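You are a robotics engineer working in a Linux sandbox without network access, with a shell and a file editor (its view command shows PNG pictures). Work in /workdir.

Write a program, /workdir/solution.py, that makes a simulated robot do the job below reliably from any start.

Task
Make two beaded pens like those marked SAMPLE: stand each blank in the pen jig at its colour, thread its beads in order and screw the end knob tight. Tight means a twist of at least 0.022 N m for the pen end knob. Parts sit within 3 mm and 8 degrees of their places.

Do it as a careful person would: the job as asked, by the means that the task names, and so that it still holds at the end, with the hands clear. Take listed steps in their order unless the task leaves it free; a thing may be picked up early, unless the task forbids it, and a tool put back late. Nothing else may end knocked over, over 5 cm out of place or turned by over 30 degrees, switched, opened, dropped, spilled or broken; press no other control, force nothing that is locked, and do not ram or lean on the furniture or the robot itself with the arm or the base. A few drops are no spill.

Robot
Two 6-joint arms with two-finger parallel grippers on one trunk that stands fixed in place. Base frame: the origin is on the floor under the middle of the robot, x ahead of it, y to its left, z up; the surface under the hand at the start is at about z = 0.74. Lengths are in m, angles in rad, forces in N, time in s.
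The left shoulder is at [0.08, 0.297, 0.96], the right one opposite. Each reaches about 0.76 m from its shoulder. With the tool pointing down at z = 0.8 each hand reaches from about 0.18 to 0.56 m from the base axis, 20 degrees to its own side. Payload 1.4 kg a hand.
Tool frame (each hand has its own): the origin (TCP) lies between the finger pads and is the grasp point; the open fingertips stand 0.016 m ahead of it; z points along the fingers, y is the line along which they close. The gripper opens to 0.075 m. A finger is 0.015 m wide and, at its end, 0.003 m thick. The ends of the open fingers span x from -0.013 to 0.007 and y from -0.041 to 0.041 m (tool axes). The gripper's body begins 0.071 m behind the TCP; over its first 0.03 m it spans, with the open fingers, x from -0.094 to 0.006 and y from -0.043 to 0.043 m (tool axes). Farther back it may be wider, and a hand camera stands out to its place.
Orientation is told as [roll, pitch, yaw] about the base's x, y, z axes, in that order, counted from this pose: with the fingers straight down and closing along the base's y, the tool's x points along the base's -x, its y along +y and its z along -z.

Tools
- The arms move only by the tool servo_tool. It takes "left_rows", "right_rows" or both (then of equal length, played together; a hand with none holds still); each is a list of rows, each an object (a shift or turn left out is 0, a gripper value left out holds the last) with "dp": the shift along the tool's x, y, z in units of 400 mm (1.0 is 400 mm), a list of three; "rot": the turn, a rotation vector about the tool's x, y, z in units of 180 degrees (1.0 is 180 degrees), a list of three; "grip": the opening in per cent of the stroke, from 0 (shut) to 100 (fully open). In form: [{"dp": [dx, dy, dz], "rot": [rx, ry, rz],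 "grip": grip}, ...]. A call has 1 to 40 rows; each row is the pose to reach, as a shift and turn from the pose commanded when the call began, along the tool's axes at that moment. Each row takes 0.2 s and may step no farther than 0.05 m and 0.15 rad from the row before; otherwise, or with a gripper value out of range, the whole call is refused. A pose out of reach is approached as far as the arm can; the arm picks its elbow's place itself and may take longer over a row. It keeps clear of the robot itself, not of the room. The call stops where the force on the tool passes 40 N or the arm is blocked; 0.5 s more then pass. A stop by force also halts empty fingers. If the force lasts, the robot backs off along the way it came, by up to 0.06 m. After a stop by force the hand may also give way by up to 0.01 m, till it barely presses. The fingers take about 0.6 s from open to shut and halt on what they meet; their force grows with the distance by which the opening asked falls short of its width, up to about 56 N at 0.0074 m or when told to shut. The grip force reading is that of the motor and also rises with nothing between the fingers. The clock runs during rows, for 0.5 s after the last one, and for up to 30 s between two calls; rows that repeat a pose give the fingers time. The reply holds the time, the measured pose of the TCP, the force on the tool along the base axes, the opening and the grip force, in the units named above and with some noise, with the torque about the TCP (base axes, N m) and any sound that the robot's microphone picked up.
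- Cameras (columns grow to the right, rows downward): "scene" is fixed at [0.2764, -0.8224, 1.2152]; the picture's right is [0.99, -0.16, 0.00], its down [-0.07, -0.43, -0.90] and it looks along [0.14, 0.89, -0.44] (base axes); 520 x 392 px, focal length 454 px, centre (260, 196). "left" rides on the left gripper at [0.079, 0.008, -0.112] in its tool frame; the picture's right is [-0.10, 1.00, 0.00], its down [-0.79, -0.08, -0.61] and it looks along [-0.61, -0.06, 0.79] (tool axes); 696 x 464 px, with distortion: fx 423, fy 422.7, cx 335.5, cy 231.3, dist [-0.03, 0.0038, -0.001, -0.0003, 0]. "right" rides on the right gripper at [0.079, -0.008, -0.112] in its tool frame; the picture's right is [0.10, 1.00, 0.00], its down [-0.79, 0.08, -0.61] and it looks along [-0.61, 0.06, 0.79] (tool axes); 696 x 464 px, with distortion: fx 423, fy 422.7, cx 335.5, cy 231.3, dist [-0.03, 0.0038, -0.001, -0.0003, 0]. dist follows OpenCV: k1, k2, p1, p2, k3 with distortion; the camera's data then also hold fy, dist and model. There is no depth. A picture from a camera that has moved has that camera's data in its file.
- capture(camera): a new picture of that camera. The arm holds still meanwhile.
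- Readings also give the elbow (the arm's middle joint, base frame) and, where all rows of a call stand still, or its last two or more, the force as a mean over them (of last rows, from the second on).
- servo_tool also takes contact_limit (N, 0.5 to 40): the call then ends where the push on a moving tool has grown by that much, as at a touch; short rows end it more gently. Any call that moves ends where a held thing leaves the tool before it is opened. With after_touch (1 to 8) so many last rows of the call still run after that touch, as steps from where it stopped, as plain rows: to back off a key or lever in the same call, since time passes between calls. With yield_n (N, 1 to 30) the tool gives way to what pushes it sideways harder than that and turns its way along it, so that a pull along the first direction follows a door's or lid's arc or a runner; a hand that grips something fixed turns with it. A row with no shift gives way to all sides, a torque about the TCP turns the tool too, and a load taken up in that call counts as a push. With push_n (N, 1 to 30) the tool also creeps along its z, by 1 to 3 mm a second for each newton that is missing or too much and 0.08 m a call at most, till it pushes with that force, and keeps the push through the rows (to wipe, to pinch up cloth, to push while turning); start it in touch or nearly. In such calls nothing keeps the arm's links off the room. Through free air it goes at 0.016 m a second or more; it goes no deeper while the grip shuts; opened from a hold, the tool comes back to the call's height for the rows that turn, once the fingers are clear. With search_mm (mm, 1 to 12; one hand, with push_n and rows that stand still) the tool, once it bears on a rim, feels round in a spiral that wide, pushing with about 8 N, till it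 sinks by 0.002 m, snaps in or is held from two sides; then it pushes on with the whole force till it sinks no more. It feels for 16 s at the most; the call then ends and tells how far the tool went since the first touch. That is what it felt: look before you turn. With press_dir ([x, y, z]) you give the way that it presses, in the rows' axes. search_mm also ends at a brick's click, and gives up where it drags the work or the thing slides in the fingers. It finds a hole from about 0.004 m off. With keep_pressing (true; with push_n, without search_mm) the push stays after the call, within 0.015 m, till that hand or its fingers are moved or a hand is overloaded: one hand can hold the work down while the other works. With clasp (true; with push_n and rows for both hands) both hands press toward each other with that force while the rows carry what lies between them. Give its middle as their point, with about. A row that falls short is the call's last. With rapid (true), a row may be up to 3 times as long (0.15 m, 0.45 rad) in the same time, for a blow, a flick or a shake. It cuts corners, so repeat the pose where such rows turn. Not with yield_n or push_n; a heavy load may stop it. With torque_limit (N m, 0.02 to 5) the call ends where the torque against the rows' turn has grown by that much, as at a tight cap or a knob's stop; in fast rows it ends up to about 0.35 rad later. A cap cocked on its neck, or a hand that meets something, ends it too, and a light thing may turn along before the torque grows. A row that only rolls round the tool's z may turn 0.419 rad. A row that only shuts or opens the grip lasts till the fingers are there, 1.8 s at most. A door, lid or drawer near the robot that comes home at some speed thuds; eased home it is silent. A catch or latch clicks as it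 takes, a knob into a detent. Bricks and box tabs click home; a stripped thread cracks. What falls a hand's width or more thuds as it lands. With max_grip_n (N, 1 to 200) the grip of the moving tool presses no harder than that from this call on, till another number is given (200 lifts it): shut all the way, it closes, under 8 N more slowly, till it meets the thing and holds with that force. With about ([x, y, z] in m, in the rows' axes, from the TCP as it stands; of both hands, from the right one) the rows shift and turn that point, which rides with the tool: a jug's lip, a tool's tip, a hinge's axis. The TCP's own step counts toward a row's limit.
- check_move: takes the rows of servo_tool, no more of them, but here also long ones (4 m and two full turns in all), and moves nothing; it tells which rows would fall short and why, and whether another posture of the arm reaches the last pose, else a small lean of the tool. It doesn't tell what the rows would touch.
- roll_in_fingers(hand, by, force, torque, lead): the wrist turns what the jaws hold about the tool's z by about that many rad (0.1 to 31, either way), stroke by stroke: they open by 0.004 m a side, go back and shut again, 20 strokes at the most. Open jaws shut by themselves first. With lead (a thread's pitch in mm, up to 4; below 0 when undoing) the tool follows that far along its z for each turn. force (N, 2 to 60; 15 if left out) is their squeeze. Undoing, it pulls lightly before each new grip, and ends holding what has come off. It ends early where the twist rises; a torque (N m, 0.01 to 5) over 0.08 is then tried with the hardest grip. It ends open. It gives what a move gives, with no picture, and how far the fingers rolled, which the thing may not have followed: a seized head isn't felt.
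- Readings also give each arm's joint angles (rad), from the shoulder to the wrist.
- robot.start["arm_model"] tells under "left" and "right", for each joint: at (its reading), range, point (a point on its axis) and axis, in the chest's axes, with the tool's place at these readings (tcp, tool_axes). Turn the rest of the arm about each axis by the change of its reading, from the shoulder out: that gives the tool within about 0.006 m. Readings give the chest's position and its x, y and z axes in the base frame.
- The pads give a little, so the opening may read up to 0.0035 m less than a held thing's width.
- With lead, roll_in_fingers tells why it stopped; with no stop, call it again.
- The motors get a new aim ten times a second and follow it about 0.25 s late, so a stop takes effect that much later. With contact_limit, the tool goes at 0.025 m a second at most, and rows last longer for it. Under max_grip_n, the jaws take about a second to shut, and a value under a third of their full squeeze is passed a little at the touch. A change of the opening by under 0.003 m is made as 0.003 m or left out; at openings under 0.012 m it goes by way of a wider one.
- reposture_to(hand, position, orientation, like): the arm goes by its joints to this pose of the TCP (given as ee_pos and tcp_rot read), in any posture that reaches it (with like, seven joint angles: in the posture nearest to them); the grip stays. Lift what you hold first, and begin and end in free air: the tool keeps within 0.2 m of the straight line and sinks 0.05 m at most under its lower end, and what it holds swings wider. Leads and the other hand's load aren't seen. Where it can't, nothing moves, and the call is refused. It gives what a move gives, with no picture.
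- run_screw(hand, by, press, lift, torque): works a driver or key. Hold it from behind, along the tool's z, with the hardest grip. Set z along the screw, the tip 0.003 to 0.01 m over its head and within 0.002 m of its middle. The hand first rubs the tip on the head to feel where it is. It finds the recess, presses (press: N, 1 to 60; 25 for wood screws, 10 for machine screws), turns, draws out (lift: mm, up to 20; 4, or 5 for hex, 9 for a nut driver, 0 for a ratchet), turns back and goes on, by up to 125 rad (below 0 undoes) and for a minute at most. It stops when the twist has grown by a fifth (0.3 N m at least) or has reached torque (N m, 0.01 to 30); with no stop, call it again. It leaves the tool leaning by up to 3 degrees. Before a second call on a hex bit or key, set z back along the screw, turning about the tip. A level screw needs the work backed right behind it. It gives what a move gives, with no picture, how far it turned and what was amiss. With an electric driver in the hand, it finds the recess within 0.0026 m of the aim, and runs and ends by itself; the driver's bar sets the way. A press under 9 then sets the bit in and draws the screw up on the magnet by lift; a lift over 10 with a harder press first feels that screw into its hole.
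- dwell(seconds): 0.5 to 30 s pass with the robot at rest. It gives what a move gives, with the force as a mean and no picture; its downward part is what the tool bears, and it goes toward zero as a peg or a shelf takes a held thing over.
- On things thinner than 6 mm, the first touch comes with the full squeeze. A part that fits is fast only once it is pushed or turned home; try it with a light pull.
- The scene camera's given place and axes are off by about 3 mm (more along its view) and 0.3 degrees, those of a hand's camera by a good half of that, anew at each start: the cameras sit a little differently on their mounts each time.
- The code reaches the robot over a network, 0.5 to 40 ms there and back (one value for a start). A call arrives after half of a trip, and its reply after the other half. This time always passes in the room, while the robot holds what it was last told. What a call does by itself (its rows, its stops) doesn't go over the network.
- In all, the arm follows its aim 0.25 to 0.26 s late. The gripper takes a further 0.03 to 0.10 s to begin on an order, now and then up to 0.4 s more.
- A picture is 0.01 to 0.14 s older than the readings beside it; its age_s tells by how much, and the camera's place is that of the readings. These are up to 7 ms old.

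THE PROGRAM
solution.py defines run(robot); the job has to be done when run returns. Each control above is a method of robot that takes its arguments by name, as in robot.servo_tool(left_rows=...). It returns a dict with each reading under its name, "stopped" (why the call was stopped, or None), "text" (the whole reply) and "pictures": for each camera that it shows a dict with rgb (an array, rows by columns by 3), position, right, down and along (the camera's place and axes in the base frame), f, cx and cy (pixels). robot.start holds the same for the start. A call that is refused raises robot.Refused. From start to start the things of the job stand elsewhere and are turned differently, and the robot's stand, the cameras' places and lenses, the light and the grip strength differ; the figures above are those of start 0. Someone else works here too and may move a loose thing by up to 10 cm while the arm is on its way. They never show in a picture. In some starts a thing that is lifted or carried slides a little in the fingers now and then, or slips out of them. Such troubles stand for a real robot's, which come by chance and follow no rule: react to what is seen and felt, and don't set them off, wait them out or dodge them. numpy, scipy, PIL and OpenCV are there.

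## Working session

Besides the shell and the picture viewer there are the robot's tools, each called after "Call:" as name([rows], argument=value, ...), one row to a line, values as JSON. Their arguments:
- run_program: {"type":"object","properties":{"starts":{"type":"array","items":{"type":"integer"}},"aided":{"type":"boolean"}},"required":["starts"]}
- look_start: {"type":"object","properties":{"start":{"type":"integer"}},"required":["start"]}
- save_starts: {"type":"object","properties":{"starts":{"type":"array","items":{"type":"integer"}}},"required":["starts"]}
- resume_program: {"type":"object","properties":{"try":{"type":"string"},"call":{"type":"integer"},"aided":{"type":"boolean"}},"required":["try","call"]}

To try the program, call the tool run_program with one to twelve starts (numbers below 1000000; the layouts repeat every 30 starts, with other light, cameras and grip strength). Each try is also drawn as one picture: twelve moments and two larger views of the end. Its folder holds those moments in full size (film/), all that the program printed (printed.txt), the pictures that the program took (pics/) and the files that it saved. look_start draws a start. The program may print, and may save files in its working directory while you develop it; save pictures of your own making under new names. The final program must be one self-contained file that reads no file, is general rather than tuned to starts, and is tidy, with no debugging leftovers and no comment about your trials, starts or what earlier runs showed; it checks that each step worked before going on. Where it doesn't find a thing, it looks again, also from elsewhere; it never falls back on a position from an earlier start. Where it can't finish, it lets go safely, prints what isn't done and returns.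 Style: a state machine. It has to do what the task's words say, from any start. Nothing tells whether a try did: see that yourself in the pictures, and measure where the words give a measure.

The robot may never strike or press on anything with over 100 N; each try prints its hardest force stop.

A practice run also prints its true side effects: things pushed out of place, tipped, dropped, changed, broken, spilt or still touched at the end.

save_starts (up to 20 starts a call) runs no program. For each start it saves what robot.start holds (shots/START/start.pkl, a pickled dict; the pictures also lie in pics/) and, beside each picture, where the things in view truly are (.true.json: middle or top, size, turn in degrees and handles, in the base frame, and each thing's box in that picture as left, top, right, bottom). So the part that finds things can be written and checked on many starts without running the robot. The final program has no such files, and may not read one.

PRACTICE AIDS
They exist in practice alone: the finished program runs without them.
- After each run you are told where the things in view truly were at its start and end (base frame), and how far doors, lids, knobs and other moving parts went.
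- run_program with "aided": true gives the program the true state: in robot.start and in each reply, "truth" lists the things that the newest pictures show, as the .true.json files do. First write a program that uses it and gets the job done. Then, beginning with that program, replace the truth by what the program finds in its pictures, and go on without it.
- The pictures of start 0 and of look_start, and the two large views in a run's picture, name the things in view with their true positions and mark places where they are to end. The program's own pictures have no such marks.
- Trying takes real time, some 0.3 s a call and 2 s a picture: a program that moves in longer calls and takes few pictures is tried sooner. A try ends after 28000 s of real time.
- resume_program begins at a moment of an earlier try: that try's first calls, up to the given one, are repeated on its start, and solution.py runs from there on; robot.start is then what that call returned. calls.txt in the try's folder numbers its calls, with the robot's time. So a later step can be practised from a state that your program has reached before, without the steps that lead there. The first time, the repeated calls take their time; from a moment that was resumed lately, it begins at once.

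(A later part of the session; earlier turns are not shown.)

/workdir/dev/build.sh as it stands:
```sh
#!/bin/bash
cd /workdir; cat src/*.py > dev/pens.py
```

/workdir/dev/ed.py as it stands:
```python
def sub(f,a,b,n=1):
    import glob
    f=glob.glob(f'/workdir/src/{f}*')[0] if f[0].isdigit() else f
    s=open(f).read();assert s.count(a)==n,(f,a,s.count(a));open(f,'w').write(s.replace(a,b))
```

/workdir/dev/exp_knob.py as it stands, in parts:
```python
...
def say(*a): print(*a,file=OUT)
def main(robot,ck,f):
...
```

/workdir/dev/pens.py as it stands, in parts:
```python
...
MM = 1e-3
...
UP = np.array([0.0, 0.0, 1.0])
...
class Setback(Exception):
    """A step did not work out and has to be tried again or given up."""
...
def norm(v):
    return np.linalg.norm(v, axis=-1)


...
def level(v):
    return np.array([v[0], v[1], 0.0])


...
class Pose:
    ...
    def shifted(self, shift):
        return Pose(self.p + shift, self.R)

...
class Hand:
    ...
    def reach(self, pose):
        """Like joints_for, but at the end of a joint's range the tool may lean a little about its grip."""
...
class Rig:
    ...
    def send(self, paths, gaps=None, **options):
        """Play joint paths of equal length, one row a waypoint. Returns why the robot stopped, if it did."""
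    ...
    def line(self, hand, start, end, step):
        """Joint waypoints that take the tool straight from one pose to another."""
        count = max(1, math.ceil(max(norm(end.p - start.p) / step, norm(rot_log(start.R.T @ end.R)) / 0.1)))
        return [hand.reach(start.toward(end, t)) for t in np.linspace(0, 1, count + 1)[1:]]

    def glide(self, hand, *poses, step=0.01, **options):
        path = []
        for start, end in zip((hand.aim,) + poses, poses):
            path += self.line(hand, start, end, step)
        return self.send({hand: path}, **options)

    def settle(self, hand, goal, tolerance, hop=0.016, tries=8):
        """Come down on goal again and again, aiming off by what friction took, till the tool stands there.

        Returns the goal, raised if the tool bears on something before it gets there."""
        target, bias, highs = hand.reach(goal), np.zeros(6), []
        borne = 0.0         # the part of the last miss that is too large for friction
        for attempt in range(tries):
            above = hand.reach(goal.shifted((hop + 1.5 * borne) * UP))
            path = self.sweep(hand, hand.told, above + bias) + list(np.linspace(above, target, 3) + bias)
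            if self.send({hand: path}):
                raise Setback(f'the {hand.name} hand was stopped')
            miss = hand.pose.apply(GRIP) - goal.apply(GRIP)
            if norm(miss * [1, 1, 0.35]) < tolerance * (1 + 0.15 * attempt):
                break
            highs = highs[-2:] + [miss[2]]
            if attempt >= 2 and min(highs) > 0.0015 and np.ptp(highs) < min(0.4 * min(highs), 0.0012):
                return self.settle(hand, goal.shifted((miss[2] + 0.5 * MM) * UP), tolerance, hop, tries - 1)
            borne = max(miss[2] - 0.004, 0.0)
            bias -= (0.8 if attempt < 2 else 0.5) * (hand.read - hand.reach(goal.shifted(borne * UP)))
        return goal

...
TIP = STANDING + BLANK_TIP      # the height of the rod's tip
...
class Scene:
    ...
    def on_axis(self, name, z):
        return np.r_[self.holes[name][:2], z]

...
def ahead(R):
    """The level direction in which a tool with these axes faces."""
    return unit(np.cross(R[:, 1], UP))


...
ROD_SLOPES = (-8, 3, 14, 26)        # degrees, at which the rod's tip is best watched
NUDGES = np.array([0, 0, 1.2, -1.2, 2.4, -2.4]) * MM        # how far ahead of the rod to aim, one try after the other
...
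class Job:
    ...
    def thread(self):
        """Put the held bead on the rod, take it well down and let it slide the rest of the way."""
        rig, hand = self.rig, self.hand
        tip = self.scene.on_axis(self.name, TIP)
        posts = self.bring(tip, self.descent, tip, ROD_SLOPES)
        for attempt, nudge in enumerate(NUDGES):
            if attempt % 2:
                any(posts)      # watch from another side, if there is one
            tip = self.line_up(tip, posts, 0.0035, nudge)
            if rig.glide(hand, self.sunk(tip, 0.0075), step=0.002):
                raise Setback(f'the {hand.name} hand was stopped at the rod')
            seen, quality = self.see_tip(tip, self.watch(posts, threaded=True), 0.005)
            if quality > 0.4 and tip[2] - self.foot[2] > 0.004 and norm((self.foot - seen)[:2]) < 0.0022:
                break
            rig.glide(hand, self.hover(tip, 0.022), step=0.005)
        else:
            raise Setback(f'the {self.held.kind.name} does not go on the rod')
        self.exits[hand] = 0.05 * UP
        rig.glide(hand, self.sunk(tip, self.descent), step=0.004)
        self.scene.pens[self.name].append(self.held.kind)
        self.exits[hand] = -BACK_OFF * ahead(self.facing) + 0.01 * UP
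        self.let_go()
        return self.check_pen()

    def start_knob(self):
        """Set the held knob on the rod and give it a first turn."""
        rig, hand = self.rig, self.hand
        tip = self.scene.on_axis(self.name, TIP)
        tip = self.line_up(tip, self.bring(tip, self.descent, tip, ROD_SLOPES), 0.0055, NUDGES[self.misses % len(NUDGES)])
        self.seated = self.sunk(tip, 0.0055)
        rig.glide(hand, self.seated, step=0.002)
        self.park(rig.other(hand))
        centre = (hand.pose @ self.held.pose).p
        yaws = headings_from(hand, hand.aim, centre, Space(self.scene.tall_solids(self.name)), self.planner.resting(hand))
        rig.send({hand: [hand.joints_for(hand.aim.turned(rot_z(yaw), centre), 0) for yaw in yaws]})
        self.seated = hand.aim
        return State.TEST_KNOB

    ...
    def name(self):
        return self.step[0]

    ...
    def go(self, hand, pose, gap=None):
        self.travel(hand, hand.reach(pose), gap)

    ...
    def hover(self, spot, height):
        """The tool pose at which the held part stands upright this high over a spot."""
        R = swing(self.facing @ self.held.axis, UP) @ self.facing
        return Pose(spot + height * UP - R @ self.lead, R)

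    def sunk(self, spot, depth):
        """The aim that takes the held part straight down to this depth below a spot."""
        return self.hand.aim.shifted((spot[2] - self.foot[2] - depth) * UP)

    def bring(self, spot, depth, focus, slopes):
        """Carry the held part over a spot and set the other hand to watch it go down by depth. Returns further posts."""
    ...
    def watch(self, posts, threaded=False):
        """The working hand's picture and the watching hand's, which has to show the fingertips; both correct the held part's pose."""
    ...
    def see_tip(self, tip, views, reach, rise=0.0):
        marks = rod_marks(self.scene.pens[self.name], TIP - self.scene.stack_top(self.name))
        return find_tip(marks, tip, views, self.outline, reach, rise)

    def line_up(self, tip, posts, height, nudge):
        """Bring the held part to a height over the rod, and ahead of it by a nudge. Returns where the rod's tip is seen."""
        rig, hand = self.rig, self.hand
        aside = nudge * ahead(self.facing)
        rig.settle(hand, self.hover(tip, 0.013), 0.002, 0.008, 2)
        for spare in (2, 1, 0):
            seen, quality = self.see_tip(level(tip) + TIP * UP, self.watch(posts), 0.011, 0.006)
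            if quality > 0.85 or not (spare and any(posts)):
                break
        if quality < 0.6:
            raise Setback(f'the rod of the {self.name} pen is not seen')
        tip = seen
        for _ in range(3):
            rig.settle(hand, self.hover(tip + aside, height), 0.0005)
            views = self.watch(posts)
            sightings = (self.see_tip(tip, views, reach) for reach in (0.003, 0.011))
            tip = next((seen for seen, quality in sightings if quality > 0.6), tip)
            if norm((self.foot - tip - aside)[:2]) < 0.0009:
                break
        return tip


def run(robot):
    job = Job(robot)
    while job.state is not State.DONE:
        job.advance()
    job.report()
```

```bash
cd /workdir; for r in 055_start72:815 055_start77:663 055_start64:685 055_start83:680; do awk -v c=${r#*:} '$1>c && $1<c+14 {printf "%s",$2}' runs/${r%:*}/moves.txt; echo " $r"; done; cat > dev/knob3.py <<'EOT'
import sys;sys.path.insert(0,'/workdir/dev')
import exp_knob
from exp_knob import *
def make(ck,variants,n=8):
  def f(self):
    rig, hand = self.rig, self.hand;rb=rig.robot
    tip = self.scene.on_axis(self.name, TIP)
    self.go(hand,self.hover(tip,.04));rng=np.random.default_rng(0);res={v:[] for v in variants}
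    for trial in range(n):
      for v in variants:
        tol,top,gain=v
        spot=tip+np.r_[rng.uniform(-2,2,2),18+rng.uniform(-1,1)]*MM;c0=rb.calls
        rig.settle(hand,self.hover(spot,.0075),.0005);aim=hand.aim
        for attempt in range(8):
            tr=[];ok=True
            for k in range(24):
                e=self.foot-spot;tr.append(e)
                if e[2]<.001: break
                if .002<e[2]<top*MM and norm(e[:2])>tol*MM*(1+.15*attempt): ok=False;break
                aim=aim.shifted(-MM*UP);rig.glide(hand,aim)
            print(v,trial,attempt,ok,' '.join(str(np.round(t*1e3,1)) for t in tr))
            if ok or attempt==7: break
            aim=aim.shifted(.007*UP-gain*level(np.mean(tr[-3:],0)));rig.glide(hand,aim)
        a,b=tr[-2],tr[-1];t=np.clip((a[2]-.001)/max(a[2]-b[2],1e-6),0,1);x=a+t*(b-a)
        res[v].append((norm(x[:2])*1e3,norm(b[:2])*1e3,attempt+1,rb.calls-c0))
    for v in variants:
        R=np.array(res[v]);say(hand.name[0],v,'rms %.2f max %.2f end %.2f max %.2f att %.1f calls %.0f'%(np.sqrt((R[:,0]**2).mean()),R[:,0].max(),np.sqrt((R[:,1]**2).mean()),R[:,1].max(),R[:,2].mean(),R[:,3].mean()))
  return lambda robot: exp_knob.main(robot,'/workdir/runs/'+ck,f)
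EOT
cat > solution.py <<'EOT'
import sys;sys.path.insert(0,'/workdir/dev')
import knob3
run=knob3.make('055_start72/ck/815_start_knob.pkl',[(9,4.5,.7),(.6,4.5,.7),(.45,5,.7)],n=14)
EOT
python -c "import solution"
```

```text
rlrrrr 055_start72:815
rlrrrrrr 055_start77:663
rlrrrr 055_start64:685
rlrrrrr 055_start83:680
```

Call:
resume_program(try="055_start72", call=815, aided=true)

```text
start 72: the program ran to its end; ended at 2263 s after 1487 calls; force stops 0; side effects: pen end0 is still touched; picture: runs/068_start72/film.png
truly, at the start (base frame, m): pink pen blank middle [0.634, 0.143, 0.827], turned -65.0 degrees; cream ball bead middle [0.504, -0.304, 0.756], turned 12.0 degrees; gold spacer bead middle [0.459, -0.319, 0.752], turned -90.0 degrees; red book bead middle [0.414, 0.176, 0.759], turned -77.0 degrees; gold spacer bead middle [0.534, -0.142, 0.744], turned 119.0 degrees; pink ball bead middle [0.435, 0.002, 0.748], turned 63.0 degrees; teal pen blank middle [0.609, 0.198, 0.827], turned -65.0 degrees; purple cube bead middle [0.424, 0.132, 0.755], turned -77.0 degrees; yellow daisy bead middle [0.363, -0.356, 0.745], turned -117.0 degrees; white barrel bead middle [0.404, -0.145, 0.75], turned 64.0 degrees; gold spacer bead middle [0.459, -0.227, 0.752], turned -90.0 degrees; green ball bead middle [0.663, -0.01, 0.748], turned 134.0 degrees; pen end knob middle [0.492, 0.138, 0.748], turned -10.0 degrees; pen end knob middle [0.377, 0.121, 0.756], turned -77.0 degrees; blue ball bead middle [0.356, 0.21, 0.756], turned -77.0 degrees; bead board middle [0.395, 0.149, 0.746], turned -77.0 degrees
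truly, at the end (base frame, m): pink pen blank middle [0.497, -0.006, 0.828], turned -125.0 degrees; cream ball bead middle [0.496, -0.005, 0.842], turned 38.0 degrees; gold spacer bead middle [0.498, -0.074, 0.884], turned -113.0 degrees; red book bead middle [0.495, -0.006, 0.869], turned -118.0 degrees; gold spacer bead middle [0.495, -0.006, 0.884], turned 116.0 degrees; pink ball bead middle [0.495, -0.006, 0.896], turned 46.0 degrees; teal pen blank middle [0.498, -0.075, 0.828], turned -56.0 degrees; purple cube bead middle [0.498, -0.075, 0.841], turned -72.0 degrees; yellow daisy bead middle [0.497, -0.075, 0.854], turned -81.0 degrees; white barrel bead middle [0.498, -0.074, 0.869], turned 72.0 degrees; gold spacer bead middle [0.496, -0.006, 0.854], turned -73.0 degrees; green ball bead middle [0.498, -0.075, 0.896], turned 131.0 degrees; pen end knob middle [0.496, -0.077, 0.936], turned 25.0 degrees; pen end knob middle [0.495, -0.007, 0.915], turned 131.0 degrees; bead board middle [0.482, -0.25, 0.746], turned -90.0 degrees; orange cube bead middle [0.458, -0.273, 0.755], turned -90.0 degrees
r (9, 4.5, 0.7) rms 0.76 max 1.25 end 0.75 max 1.31 att 1.0 calls 16
r (0.6, 4.5, 0.7) rms 0.94 max 1.89 end 0.96 max 2.20 att 4.1 calls 40
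r (0.45, 5, 0.7) rms 0.73 max 1.22 end 0.76 max 1.22 att 5.4 calls 50
(9, 4.5, 0.7) 0 0 True [-0.2  0.5  6.2] [-0.6  0.2  4.5] [0.1 0.5 4.9] [-0.1  0.5  4.6] [0.4 0.8 4.2] [1.  0.4 3. ] [1.4 0.7 2.7] [-0.2  0.  -1.1]
(0.6, 4.5, 0.7) 0 0 False [ 0.3 -0.4  7.8] [-0.2 -0.4  6.2] [-0.2 -0.4  5.6] [-0.1 -0.4  5.5] [ 0.3 -0.4  5.1] [ 0.4 -0.2  4.6] [ 0.7 -0.3  3.6]
(0.6, 4.5, 0.7) 0 1 False [ 0.5 -0.4  7.8] [0.3 0.  6.9] [0.5 0.3 7.4] [0.3 0.  6.1] [ 0.4 -0.   5.1] [0.9 0.3 4. ]
(0.6, 4.5, 0.7) 0 2 False [-0.8 -0.   7.3] [-0.1  0.2  8.4] [0.1 0.2 8.3] [0.1 0.2 8.4] [-0.2  0.2  6.1] [0.3 0.2 5.8] [-0.   0.4  4. ] [0.2 0.3 3.6] 
(0.6, 4.5, 0.7) 0 3 False [-1.1 -0.1  4.9] [-0.9 -0.   4.7] [-0.9 -0.1  4.5]
(0.6, 4.5, 0.7) 0 4 False [ 1.1  0.7 13.2] [ 1.3  0.7 13.2] [ 1.3  0.7 13.3] [ 1.3  0.7 12.2] [ 1.3  0.8 11.3] [ 1.7  0.9 11.2] [1.5 1.  9.7] [1.8 0.9
(0.6, 4.5, 0.7) 0 5 False [-0.1  0.3  6.6] [0.2 0.4 6.5] [0.2 0.4 6.2] [0.2 0.4 6.3] [0.4 0.5 5.5] [0.4 0.5 4.4] [1.  0.7 4.2]
(0.6, 4.5, 0.7) 0 6 False [-0.4  0.2  7.4] [-0.2  0.3  7.2] [0.1 0.3 7. ] [0.  0.3 6.8] [0.2 0.3 6. ] [-0.4  0.6  4.5] [0.1 0.8 3.9] [0.4 0.9 3.5] [0.
SUM calls 2302 t 2263 real 1006 pens {'pink': 6, 'teal': 5} tight {'pink'} setbacks []
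```

```bash
cd /workdir; cat > tmp/e.py <<'EOT'
import sys;sys.path.insert(0,'dev')
from ed import sub
sub('30','''    def settle(self, hand, goal, tolerance, hop=0.016, tries=8):
        """Come down on goal again and again, aiming off by what friction took, till the tool stands there.

        Returns the goal, raised if the tool bears on something before it gets there."""
        target, bias, highs = hand.reach(goal), np.zeros(6), []
''','''    def settle(self, hand, goal, tolerance, hop=0.016, tries=8, spare=0.0):
        """Come down on goal again and again, aiming off by what friction took, till the tool stands there.

        The first aim lies higher by spare. Returns the goal, raised if the tool bears on something before it gets there."""
        target, highs = hand.reach(goal), []
        bias = hand.reach(goal.shifted(spare * UP)) - target
''')
sub('80','''            tip = self.line_up(tip, posts, 0.0035, nudge)
''','''            tip = self.line_up(self.find_rod(tip, posts), posts, nudge * ahead(self.facing))
''')
sub('80','''        tip = self.line_up(tip, self.bring(tip, self.descent, tip, ROD_SLOPES), 0.0055, NUDGES[self.misses % len(NUDGES)])
        self.seated = self.sunk(tip, 0.0055)
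        rig.glide(hand, self.seated, step=0.002)
''','''        posts = self.bring(tip, self.descent, tip, ROD_SLOPES)
        self.ease_on(self.find_rod(tip, posts), posts, NUDGES[self.misses % len(NUDGES)] * ahead(self.facing))
        rig.glide(hand, self.seated, step=0.002)
''')
s=open('src/80_job.py').read()
a=s.index('    def line_up(');b=s.index('\n\ndef run(robot)')
s=s[:a]+'''    def find_rod(self, tip, posts):
        """Hold the part well over the place where the rod's tip should be. Returns where it is seen."""
        self.rig.settle(self.hand, self.hover(tip, 0.013), 0.002, 0.008, 2)
        for spare in (2, 1, 0):
            seen, quality = self.see_tip(level(tip) + TIP * UP, self.watch(posts), 0.011, 0.006)
            if quality > 0.85 or not (spare and any(posts)):
                break
        if quality < 0.6:
            raise Setback(f'the rod of the {self.name} pen is not seen')
        return seen

    def follow_tip(self, tip, posts):
        views = self.watch(posts)
        sightings = (self.see_tip(tip, views, reach) for reach in (0.003, 0.011))
        return next((seen for seen, quality in sightings if quality > 0.6), tip)

    def line_up(self, tip, posts, aside):
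        """Bring the held bead just over the rod, but for a shift aside. Returns where the rod's tip is seen."""
        for _ in range(3):
            self.rig.settle(self.hand, self.hover(tip + aside, 0.0035), 0.0005)
            tip = self.follow_tip(tip, posts)
            if norm((self.foot - tip - aside)[:2]) < 0.0009:
                break
        return tip

    def ease_on(self, tip, posts, aside):
        """Lower the held knob on the rod in small steps, starting over wherever it strays while it is still clear.

        A knob that takes the thread off centre jerks the pen, which can jam a bead."""
        rig, hand = self.rig, self.hand
        for leeway in np.linspace(0.55, 1.1, 10) * MM:
            rig.settle(hand, self.hover(tip + aside, 0.0048), 0.0004, spare=0.003)
            tip = self.follow_tip(tip, posts)
            self.seated = self.sunk(tip, 0.0055)
            for q in rig.line(hand, hand.aim, self.seated, MM):
                miss = self.foot - tip - aside
                if miss[2] < 0.001:
                    return
                if miss[2] > 0.0022 and norm(miss[:2]) > leeway:
                    break
                rig.send({hand: [q]})
            else:
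                return
'''+s[b:]
open('src/80_job.py','w').write(s)
EOT
python tmp/e.py; sh dev/build.sh; python dev/lint.py dev/pens.py
cat > dev/knob4.py <<'EOT'
import sys;sys.path.insert(0,'/workdir/dev')
import exp_knob
from exp_knob import *
def make(ck,n=16):
  def f(self):
    rig, hand = self.rig, self.hand;rb=rig.robot
    tip = self.scene.on_axis(self.name, TIP)
    self.go(hand,self.hover(tip,.04));rng=np.random.default_rng(0);res=[];tr=[];send=rig.send
    def s(*a,**k):
        r=send(*a,**k);tr.append(self.foot-spot);return r
    rig.send=s;rounds=[]
    self.follow_tip=lambda t,p:(rounds.append(1),t)[1]
    for trial in range(n):
        spot=tip+np.r_[rng.uniform(-2,2,2),18+rng.uniform(-1,1)]*MM;c0=rb.calls
        rig.settle(hand,self.hover(spot,.013),.002,.008,2);tr.clear();rounds.clear()
        self.ease_on(spot,None,np.zeros(3));rig.glide(hand,self.seated,step=.002)
        k=next(i for i,e in enumerate(tr) if e[2]<.001);a,b=tr[k-1],tr[k];t=np.clip((a[2]-.001)/max(a[2]-b[2],1e-6),0,1);x=a+t*(b-a)
        res.append((norm(x[:2])*1e3,norm(b[:2])*1e3,len(rounds),rb.calls-c0,k<len(tr)-2))
        print(trial,' '.join(str(np.round(t*1e3,1)) for t in tr))
    R=np.array(res);say(hand.name[0],'rms %.2f max %.2f end %.2f max %.2f rounds %.1f max %d calls %.0f early %d'%(np.sqrt((R[:,0]**2).mean()),R[:,0].max(),np.sqrt((R[:,1]**2).mean()),R[:,1].max(),R[:,2].mean(),R[:,2].max(),R[:,3].mean(),R[:,4].sum()))
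    del rig.send,self.follow_tip
  return lambda robot: exp_knob.main(robot,'/workdir/runs/'+ck,f)
EOT
cat > solution.py <<'EOT'
import sys;sys.path.insert(0,'/workdir/dev')
import knob4
run=knob4.make('055_start72/ck/815_start_knob.pkl',n=24)
EOT
python -c "import solution"
```

```text
unused def __matmul__
long lines 0 139
[(1246, 'def footprint(solids, grow):'), (1373, '_, saturation, brightness = np.median(top[footprint([face], 0)], 0)'), (1441, 'known = footprint(self.tall_solids() + self.boards + [s for part in self.parts for s in part.solids], 0.008)'), (1451, 'wood = WOOD.likeness(mosaic(views, HOLDER_TOP)) * ~footprint(self.fixtures, 0.008)'), (2034, "print(f'{self.state.value}: {trouble}')"), (2357, "print(f'Not done: the {name} blank does not stand in the jig.')"), (2360, "print(f'Not done: the {name} pen ' + (f'lacks {missing}.' if missing else 'is not screwed tight.'))"), (2362, "print(f'The {name} pen is done.')")]
```

Call:
resume_program(try="055_start72", call=815, aided=true)

```text
start 72: the program ran to its end; ended at 1478 s after 442 calls; force stops 0; side effects: pen end0 is still touched; picture: runs/069_start72/film.png
truly, at the start (base frame, m): pink pen blank middle [0.634, 0.143, 0.827], turned -65.0 degrees; cream ball bead middle [0.504, -0.304, 0.756], turned 12.0 degrees; gold spacer bead middle [0.459, -0.319, 0.752], turned -90.0 degrees; red book bead middle [0.414, 0.176, 0.759], turned -77.0 degrees; gold spacer bead middle [0.534, -0.142, 0.744], turned 119.0 degrees; pink ball bead middle [0.435, 0.002, 0.748], turned 63.0 degrees; teal pen blank middle [0.609, 0.198, 0.827], turned -65.0 degrees; purple cube bead middle [0.424, 0.132, 0.755], turned -77.0 degrees; yellow daisy bead middle [0.363, -0.356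, 0.745], turned -117.0 degrees; white barrel bead middle [0.404, -0.145, 0.75], turned 64.0 degrees; gold spacer bead middle [0.459, -0.227, 0.752], turned -90.0 degrees; green ball bead middle [0.663, -0.01, 0.748], turned 134.0 degrees; pen end knob middle [0.492, 0.138, 0.748], turned -10.0 degrees; pen end knob middle [0.377, 0.121, 0.756], turned -77.0 degrees; blue ball bead middle [0.356, 0.21, 0.756], turned -77.0 degrees; bead board middle [0.395, 0.149, 0.746], turned -77.0 degrees
truly, at the end (base frame, m): pink pen blank middle [0.497, -0.006, 0.828], turned -125.0 degrees; cream ball bead middle [0.496, -0.005, 0.842], turned 38.0 degrees; gold spacer bead middle [0.498, -0.074, 0.884], turned -113.0 degrees; red book bead middle [0.495, -0.006, 0.869], turned -118.0 degrees; gold spacer bead middle [0.495, -0.006, 0.884], turned 116.0 degrees; pink ball bead middle [0.495, -0.006, 0.896], turned 46.0 degrees; teal pen blank middle [0.498, -0.075, 0.828], turned -56.0 degrees; purple cube bead middle [0.498, -0.075, 0.841], turned -72.0 degrees; yellow daisy bead middle [0.497, -0.075, 0.854], turned -81.0 degrees; white barrel bead middle [0.498, -0.074, 0.869], turned 72.0 degrees; gold spacer bead middle [0.496, -0.006, 0.854], turned -73.0 degrees; green ball bead middle [0.498, -0.075, 0.896], turned 131.0 degrees; pen end knob middle [0.495, -0.076, 0.932], turned 24.0 degrees; pen end knob middle [0.495, -0.007, 0.915], turned 131.0 degrees; bead board middle [0.482, -0.25, 0.746], turned -90.0 degrees; orange cube bead middle [0.458, -0.273, 0.755], turned -90.0 degrees
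r rms 0.45 max 0.84 end 0.53 max 0.97 rounds 1.8 max 3 calls 18 early 0
0 [-1.2 -0.3  7.7] [-0.5 -0.1  7.2] [-0.8 -0.3  3.9] [-0.5  0.3  5. ] [-1.2 -0.1  7.4] [0.4 0.1 8.9] [0.  0.1 4.2] [0.  0.1 3.5] [-0.  -0.1  2.6] [-0.
1 [-0.9  0.1 10.3] [-1.6 -0.3  5.7] [-0.4  0.3  5.1] [-0.6  0.2  3.7] [-1.  -0.1  8.9] [0.4 0.2 5.4] [-1.1 -0.3  3.5] [-0.8  0.   6.1] [0.  0.2 6.7] [
2 [-1.5  0.1  7.7] [-0.4  0.4  7.7] [-0.9  0.2  3.9] [-0.9  0.1  5.2] [-0.6  0.6  5.4] [0.1 0.9 5.9] [-0.6  0.8  5.1] [0.1 0.2 4.9] [ 0.2 -0.   4.3] [
3 [-2.2 -0.7  7.7] [-0.1 -1.1  7.3] [ 1.8 -0.2  6. ] [ 1.1 -0.4  4. ] [-0.6 -0.2  1.8] [0.5 0.  5.6] [ 0.7 -0.1  5.3] [-2.  -1.   6.9] [1.4 0.4 8.6] [
4 [-1.9  0.1  8.3] [-0.8  0.6  4.7] [-0.4 -0.5  5.6] [ 1.  -0.   6.7] [1.  0.1 5.7] [-0.6 -0.1  2.7] [-0.4  0.   5. ] [-0.4 -0.1  4.7] [0.1 0.2 4.4] [
5 [-0.1 -1.3  9.3] [ 0.2 -1.   6.1] [ 0.2 -0.1  3.8] [-0.9 -0.5  1.9] [-0.6 -0.3  1.8] [-0.5 -0.2  1.6] [-0.5 -0.2  1.6] [-0.2 -0.2  0.2] [-0.8 -0.4 -
6 [-0.8  0.1  9.2] [-0.4 -0.1  7.6] [-0.2 -0.1  4.7] [-0.5 -0.1  3. ] [-0.1 -0.1  3.1] [0.1 0.1 1.6] [0.1 0.1 1.7] [0.5 0.1 0.3] [ 0.1 -0.1 -6. ]
7 [-0.1 -1.2  8.1] [ 0.1 -1.2  6.2] [ 0.  -1.1  4.5] [-0.6 -1.2  3.8] [-0.1 -0.7  6.3] [ 0.4 -0.5  7.2] [-1.3 -1.1  5.1] [ 1.  -0.3  5.7] [-0.7 -0.9  
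SUM calls 1257 t 1477 real 385 pens {'pink': 6, 'teal': 5} tight {'pink'} setbacks []
```

```bash
cd /workdir; sh dev/build.sh; cp dev/pens.py solution.py; cp -r src src_bak_070; python -c "import solution"; head -45 solution.py
```

```text
"""Make two beaded pens: stand the blanks in the jig, thread the beads, screw the knobs on.

The arms calibrate themselves from their own pictures, find every part by fitting
its shape to what the cameras show, and line parts up with the rod while one hand
holds the part and the other hand's camera watches from the side.
"""
import collections
import contextlib
import copy
import dataclasses
import enum
import itertools
import math
import re
from dataclasses import dataclass

import cv2
import numpy as np
from scipy import ndimage
from scipy.optimize import least_squares
from scipy.sparse.csgraph import shortest_path
from scipy.spatial.distance import cdist
from scipy.spatial.transform import Rotation

MM = 1e-3
DEG = math.pi / 180
UP = np.array([0.0, 0.0, 1.0])
NO_TURN = np.eye(3)
SIDEWAYS = np.diag([1.0, 1.0, 0.0])
TABLE = 0.74


class Setback(Exception):
    """A step did not work out and has to be tried again or given up."""


class NoView(Setback):
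    """Neither hand's camera can be brought to see a place."""


# ---------------------------------------------------------------- geometry

def rot_x(a):
    c, s = math.cos(a), math.sin(a)
    return np.array([[1, 0, 0], [0, c, -s], [0, s, c]])
```

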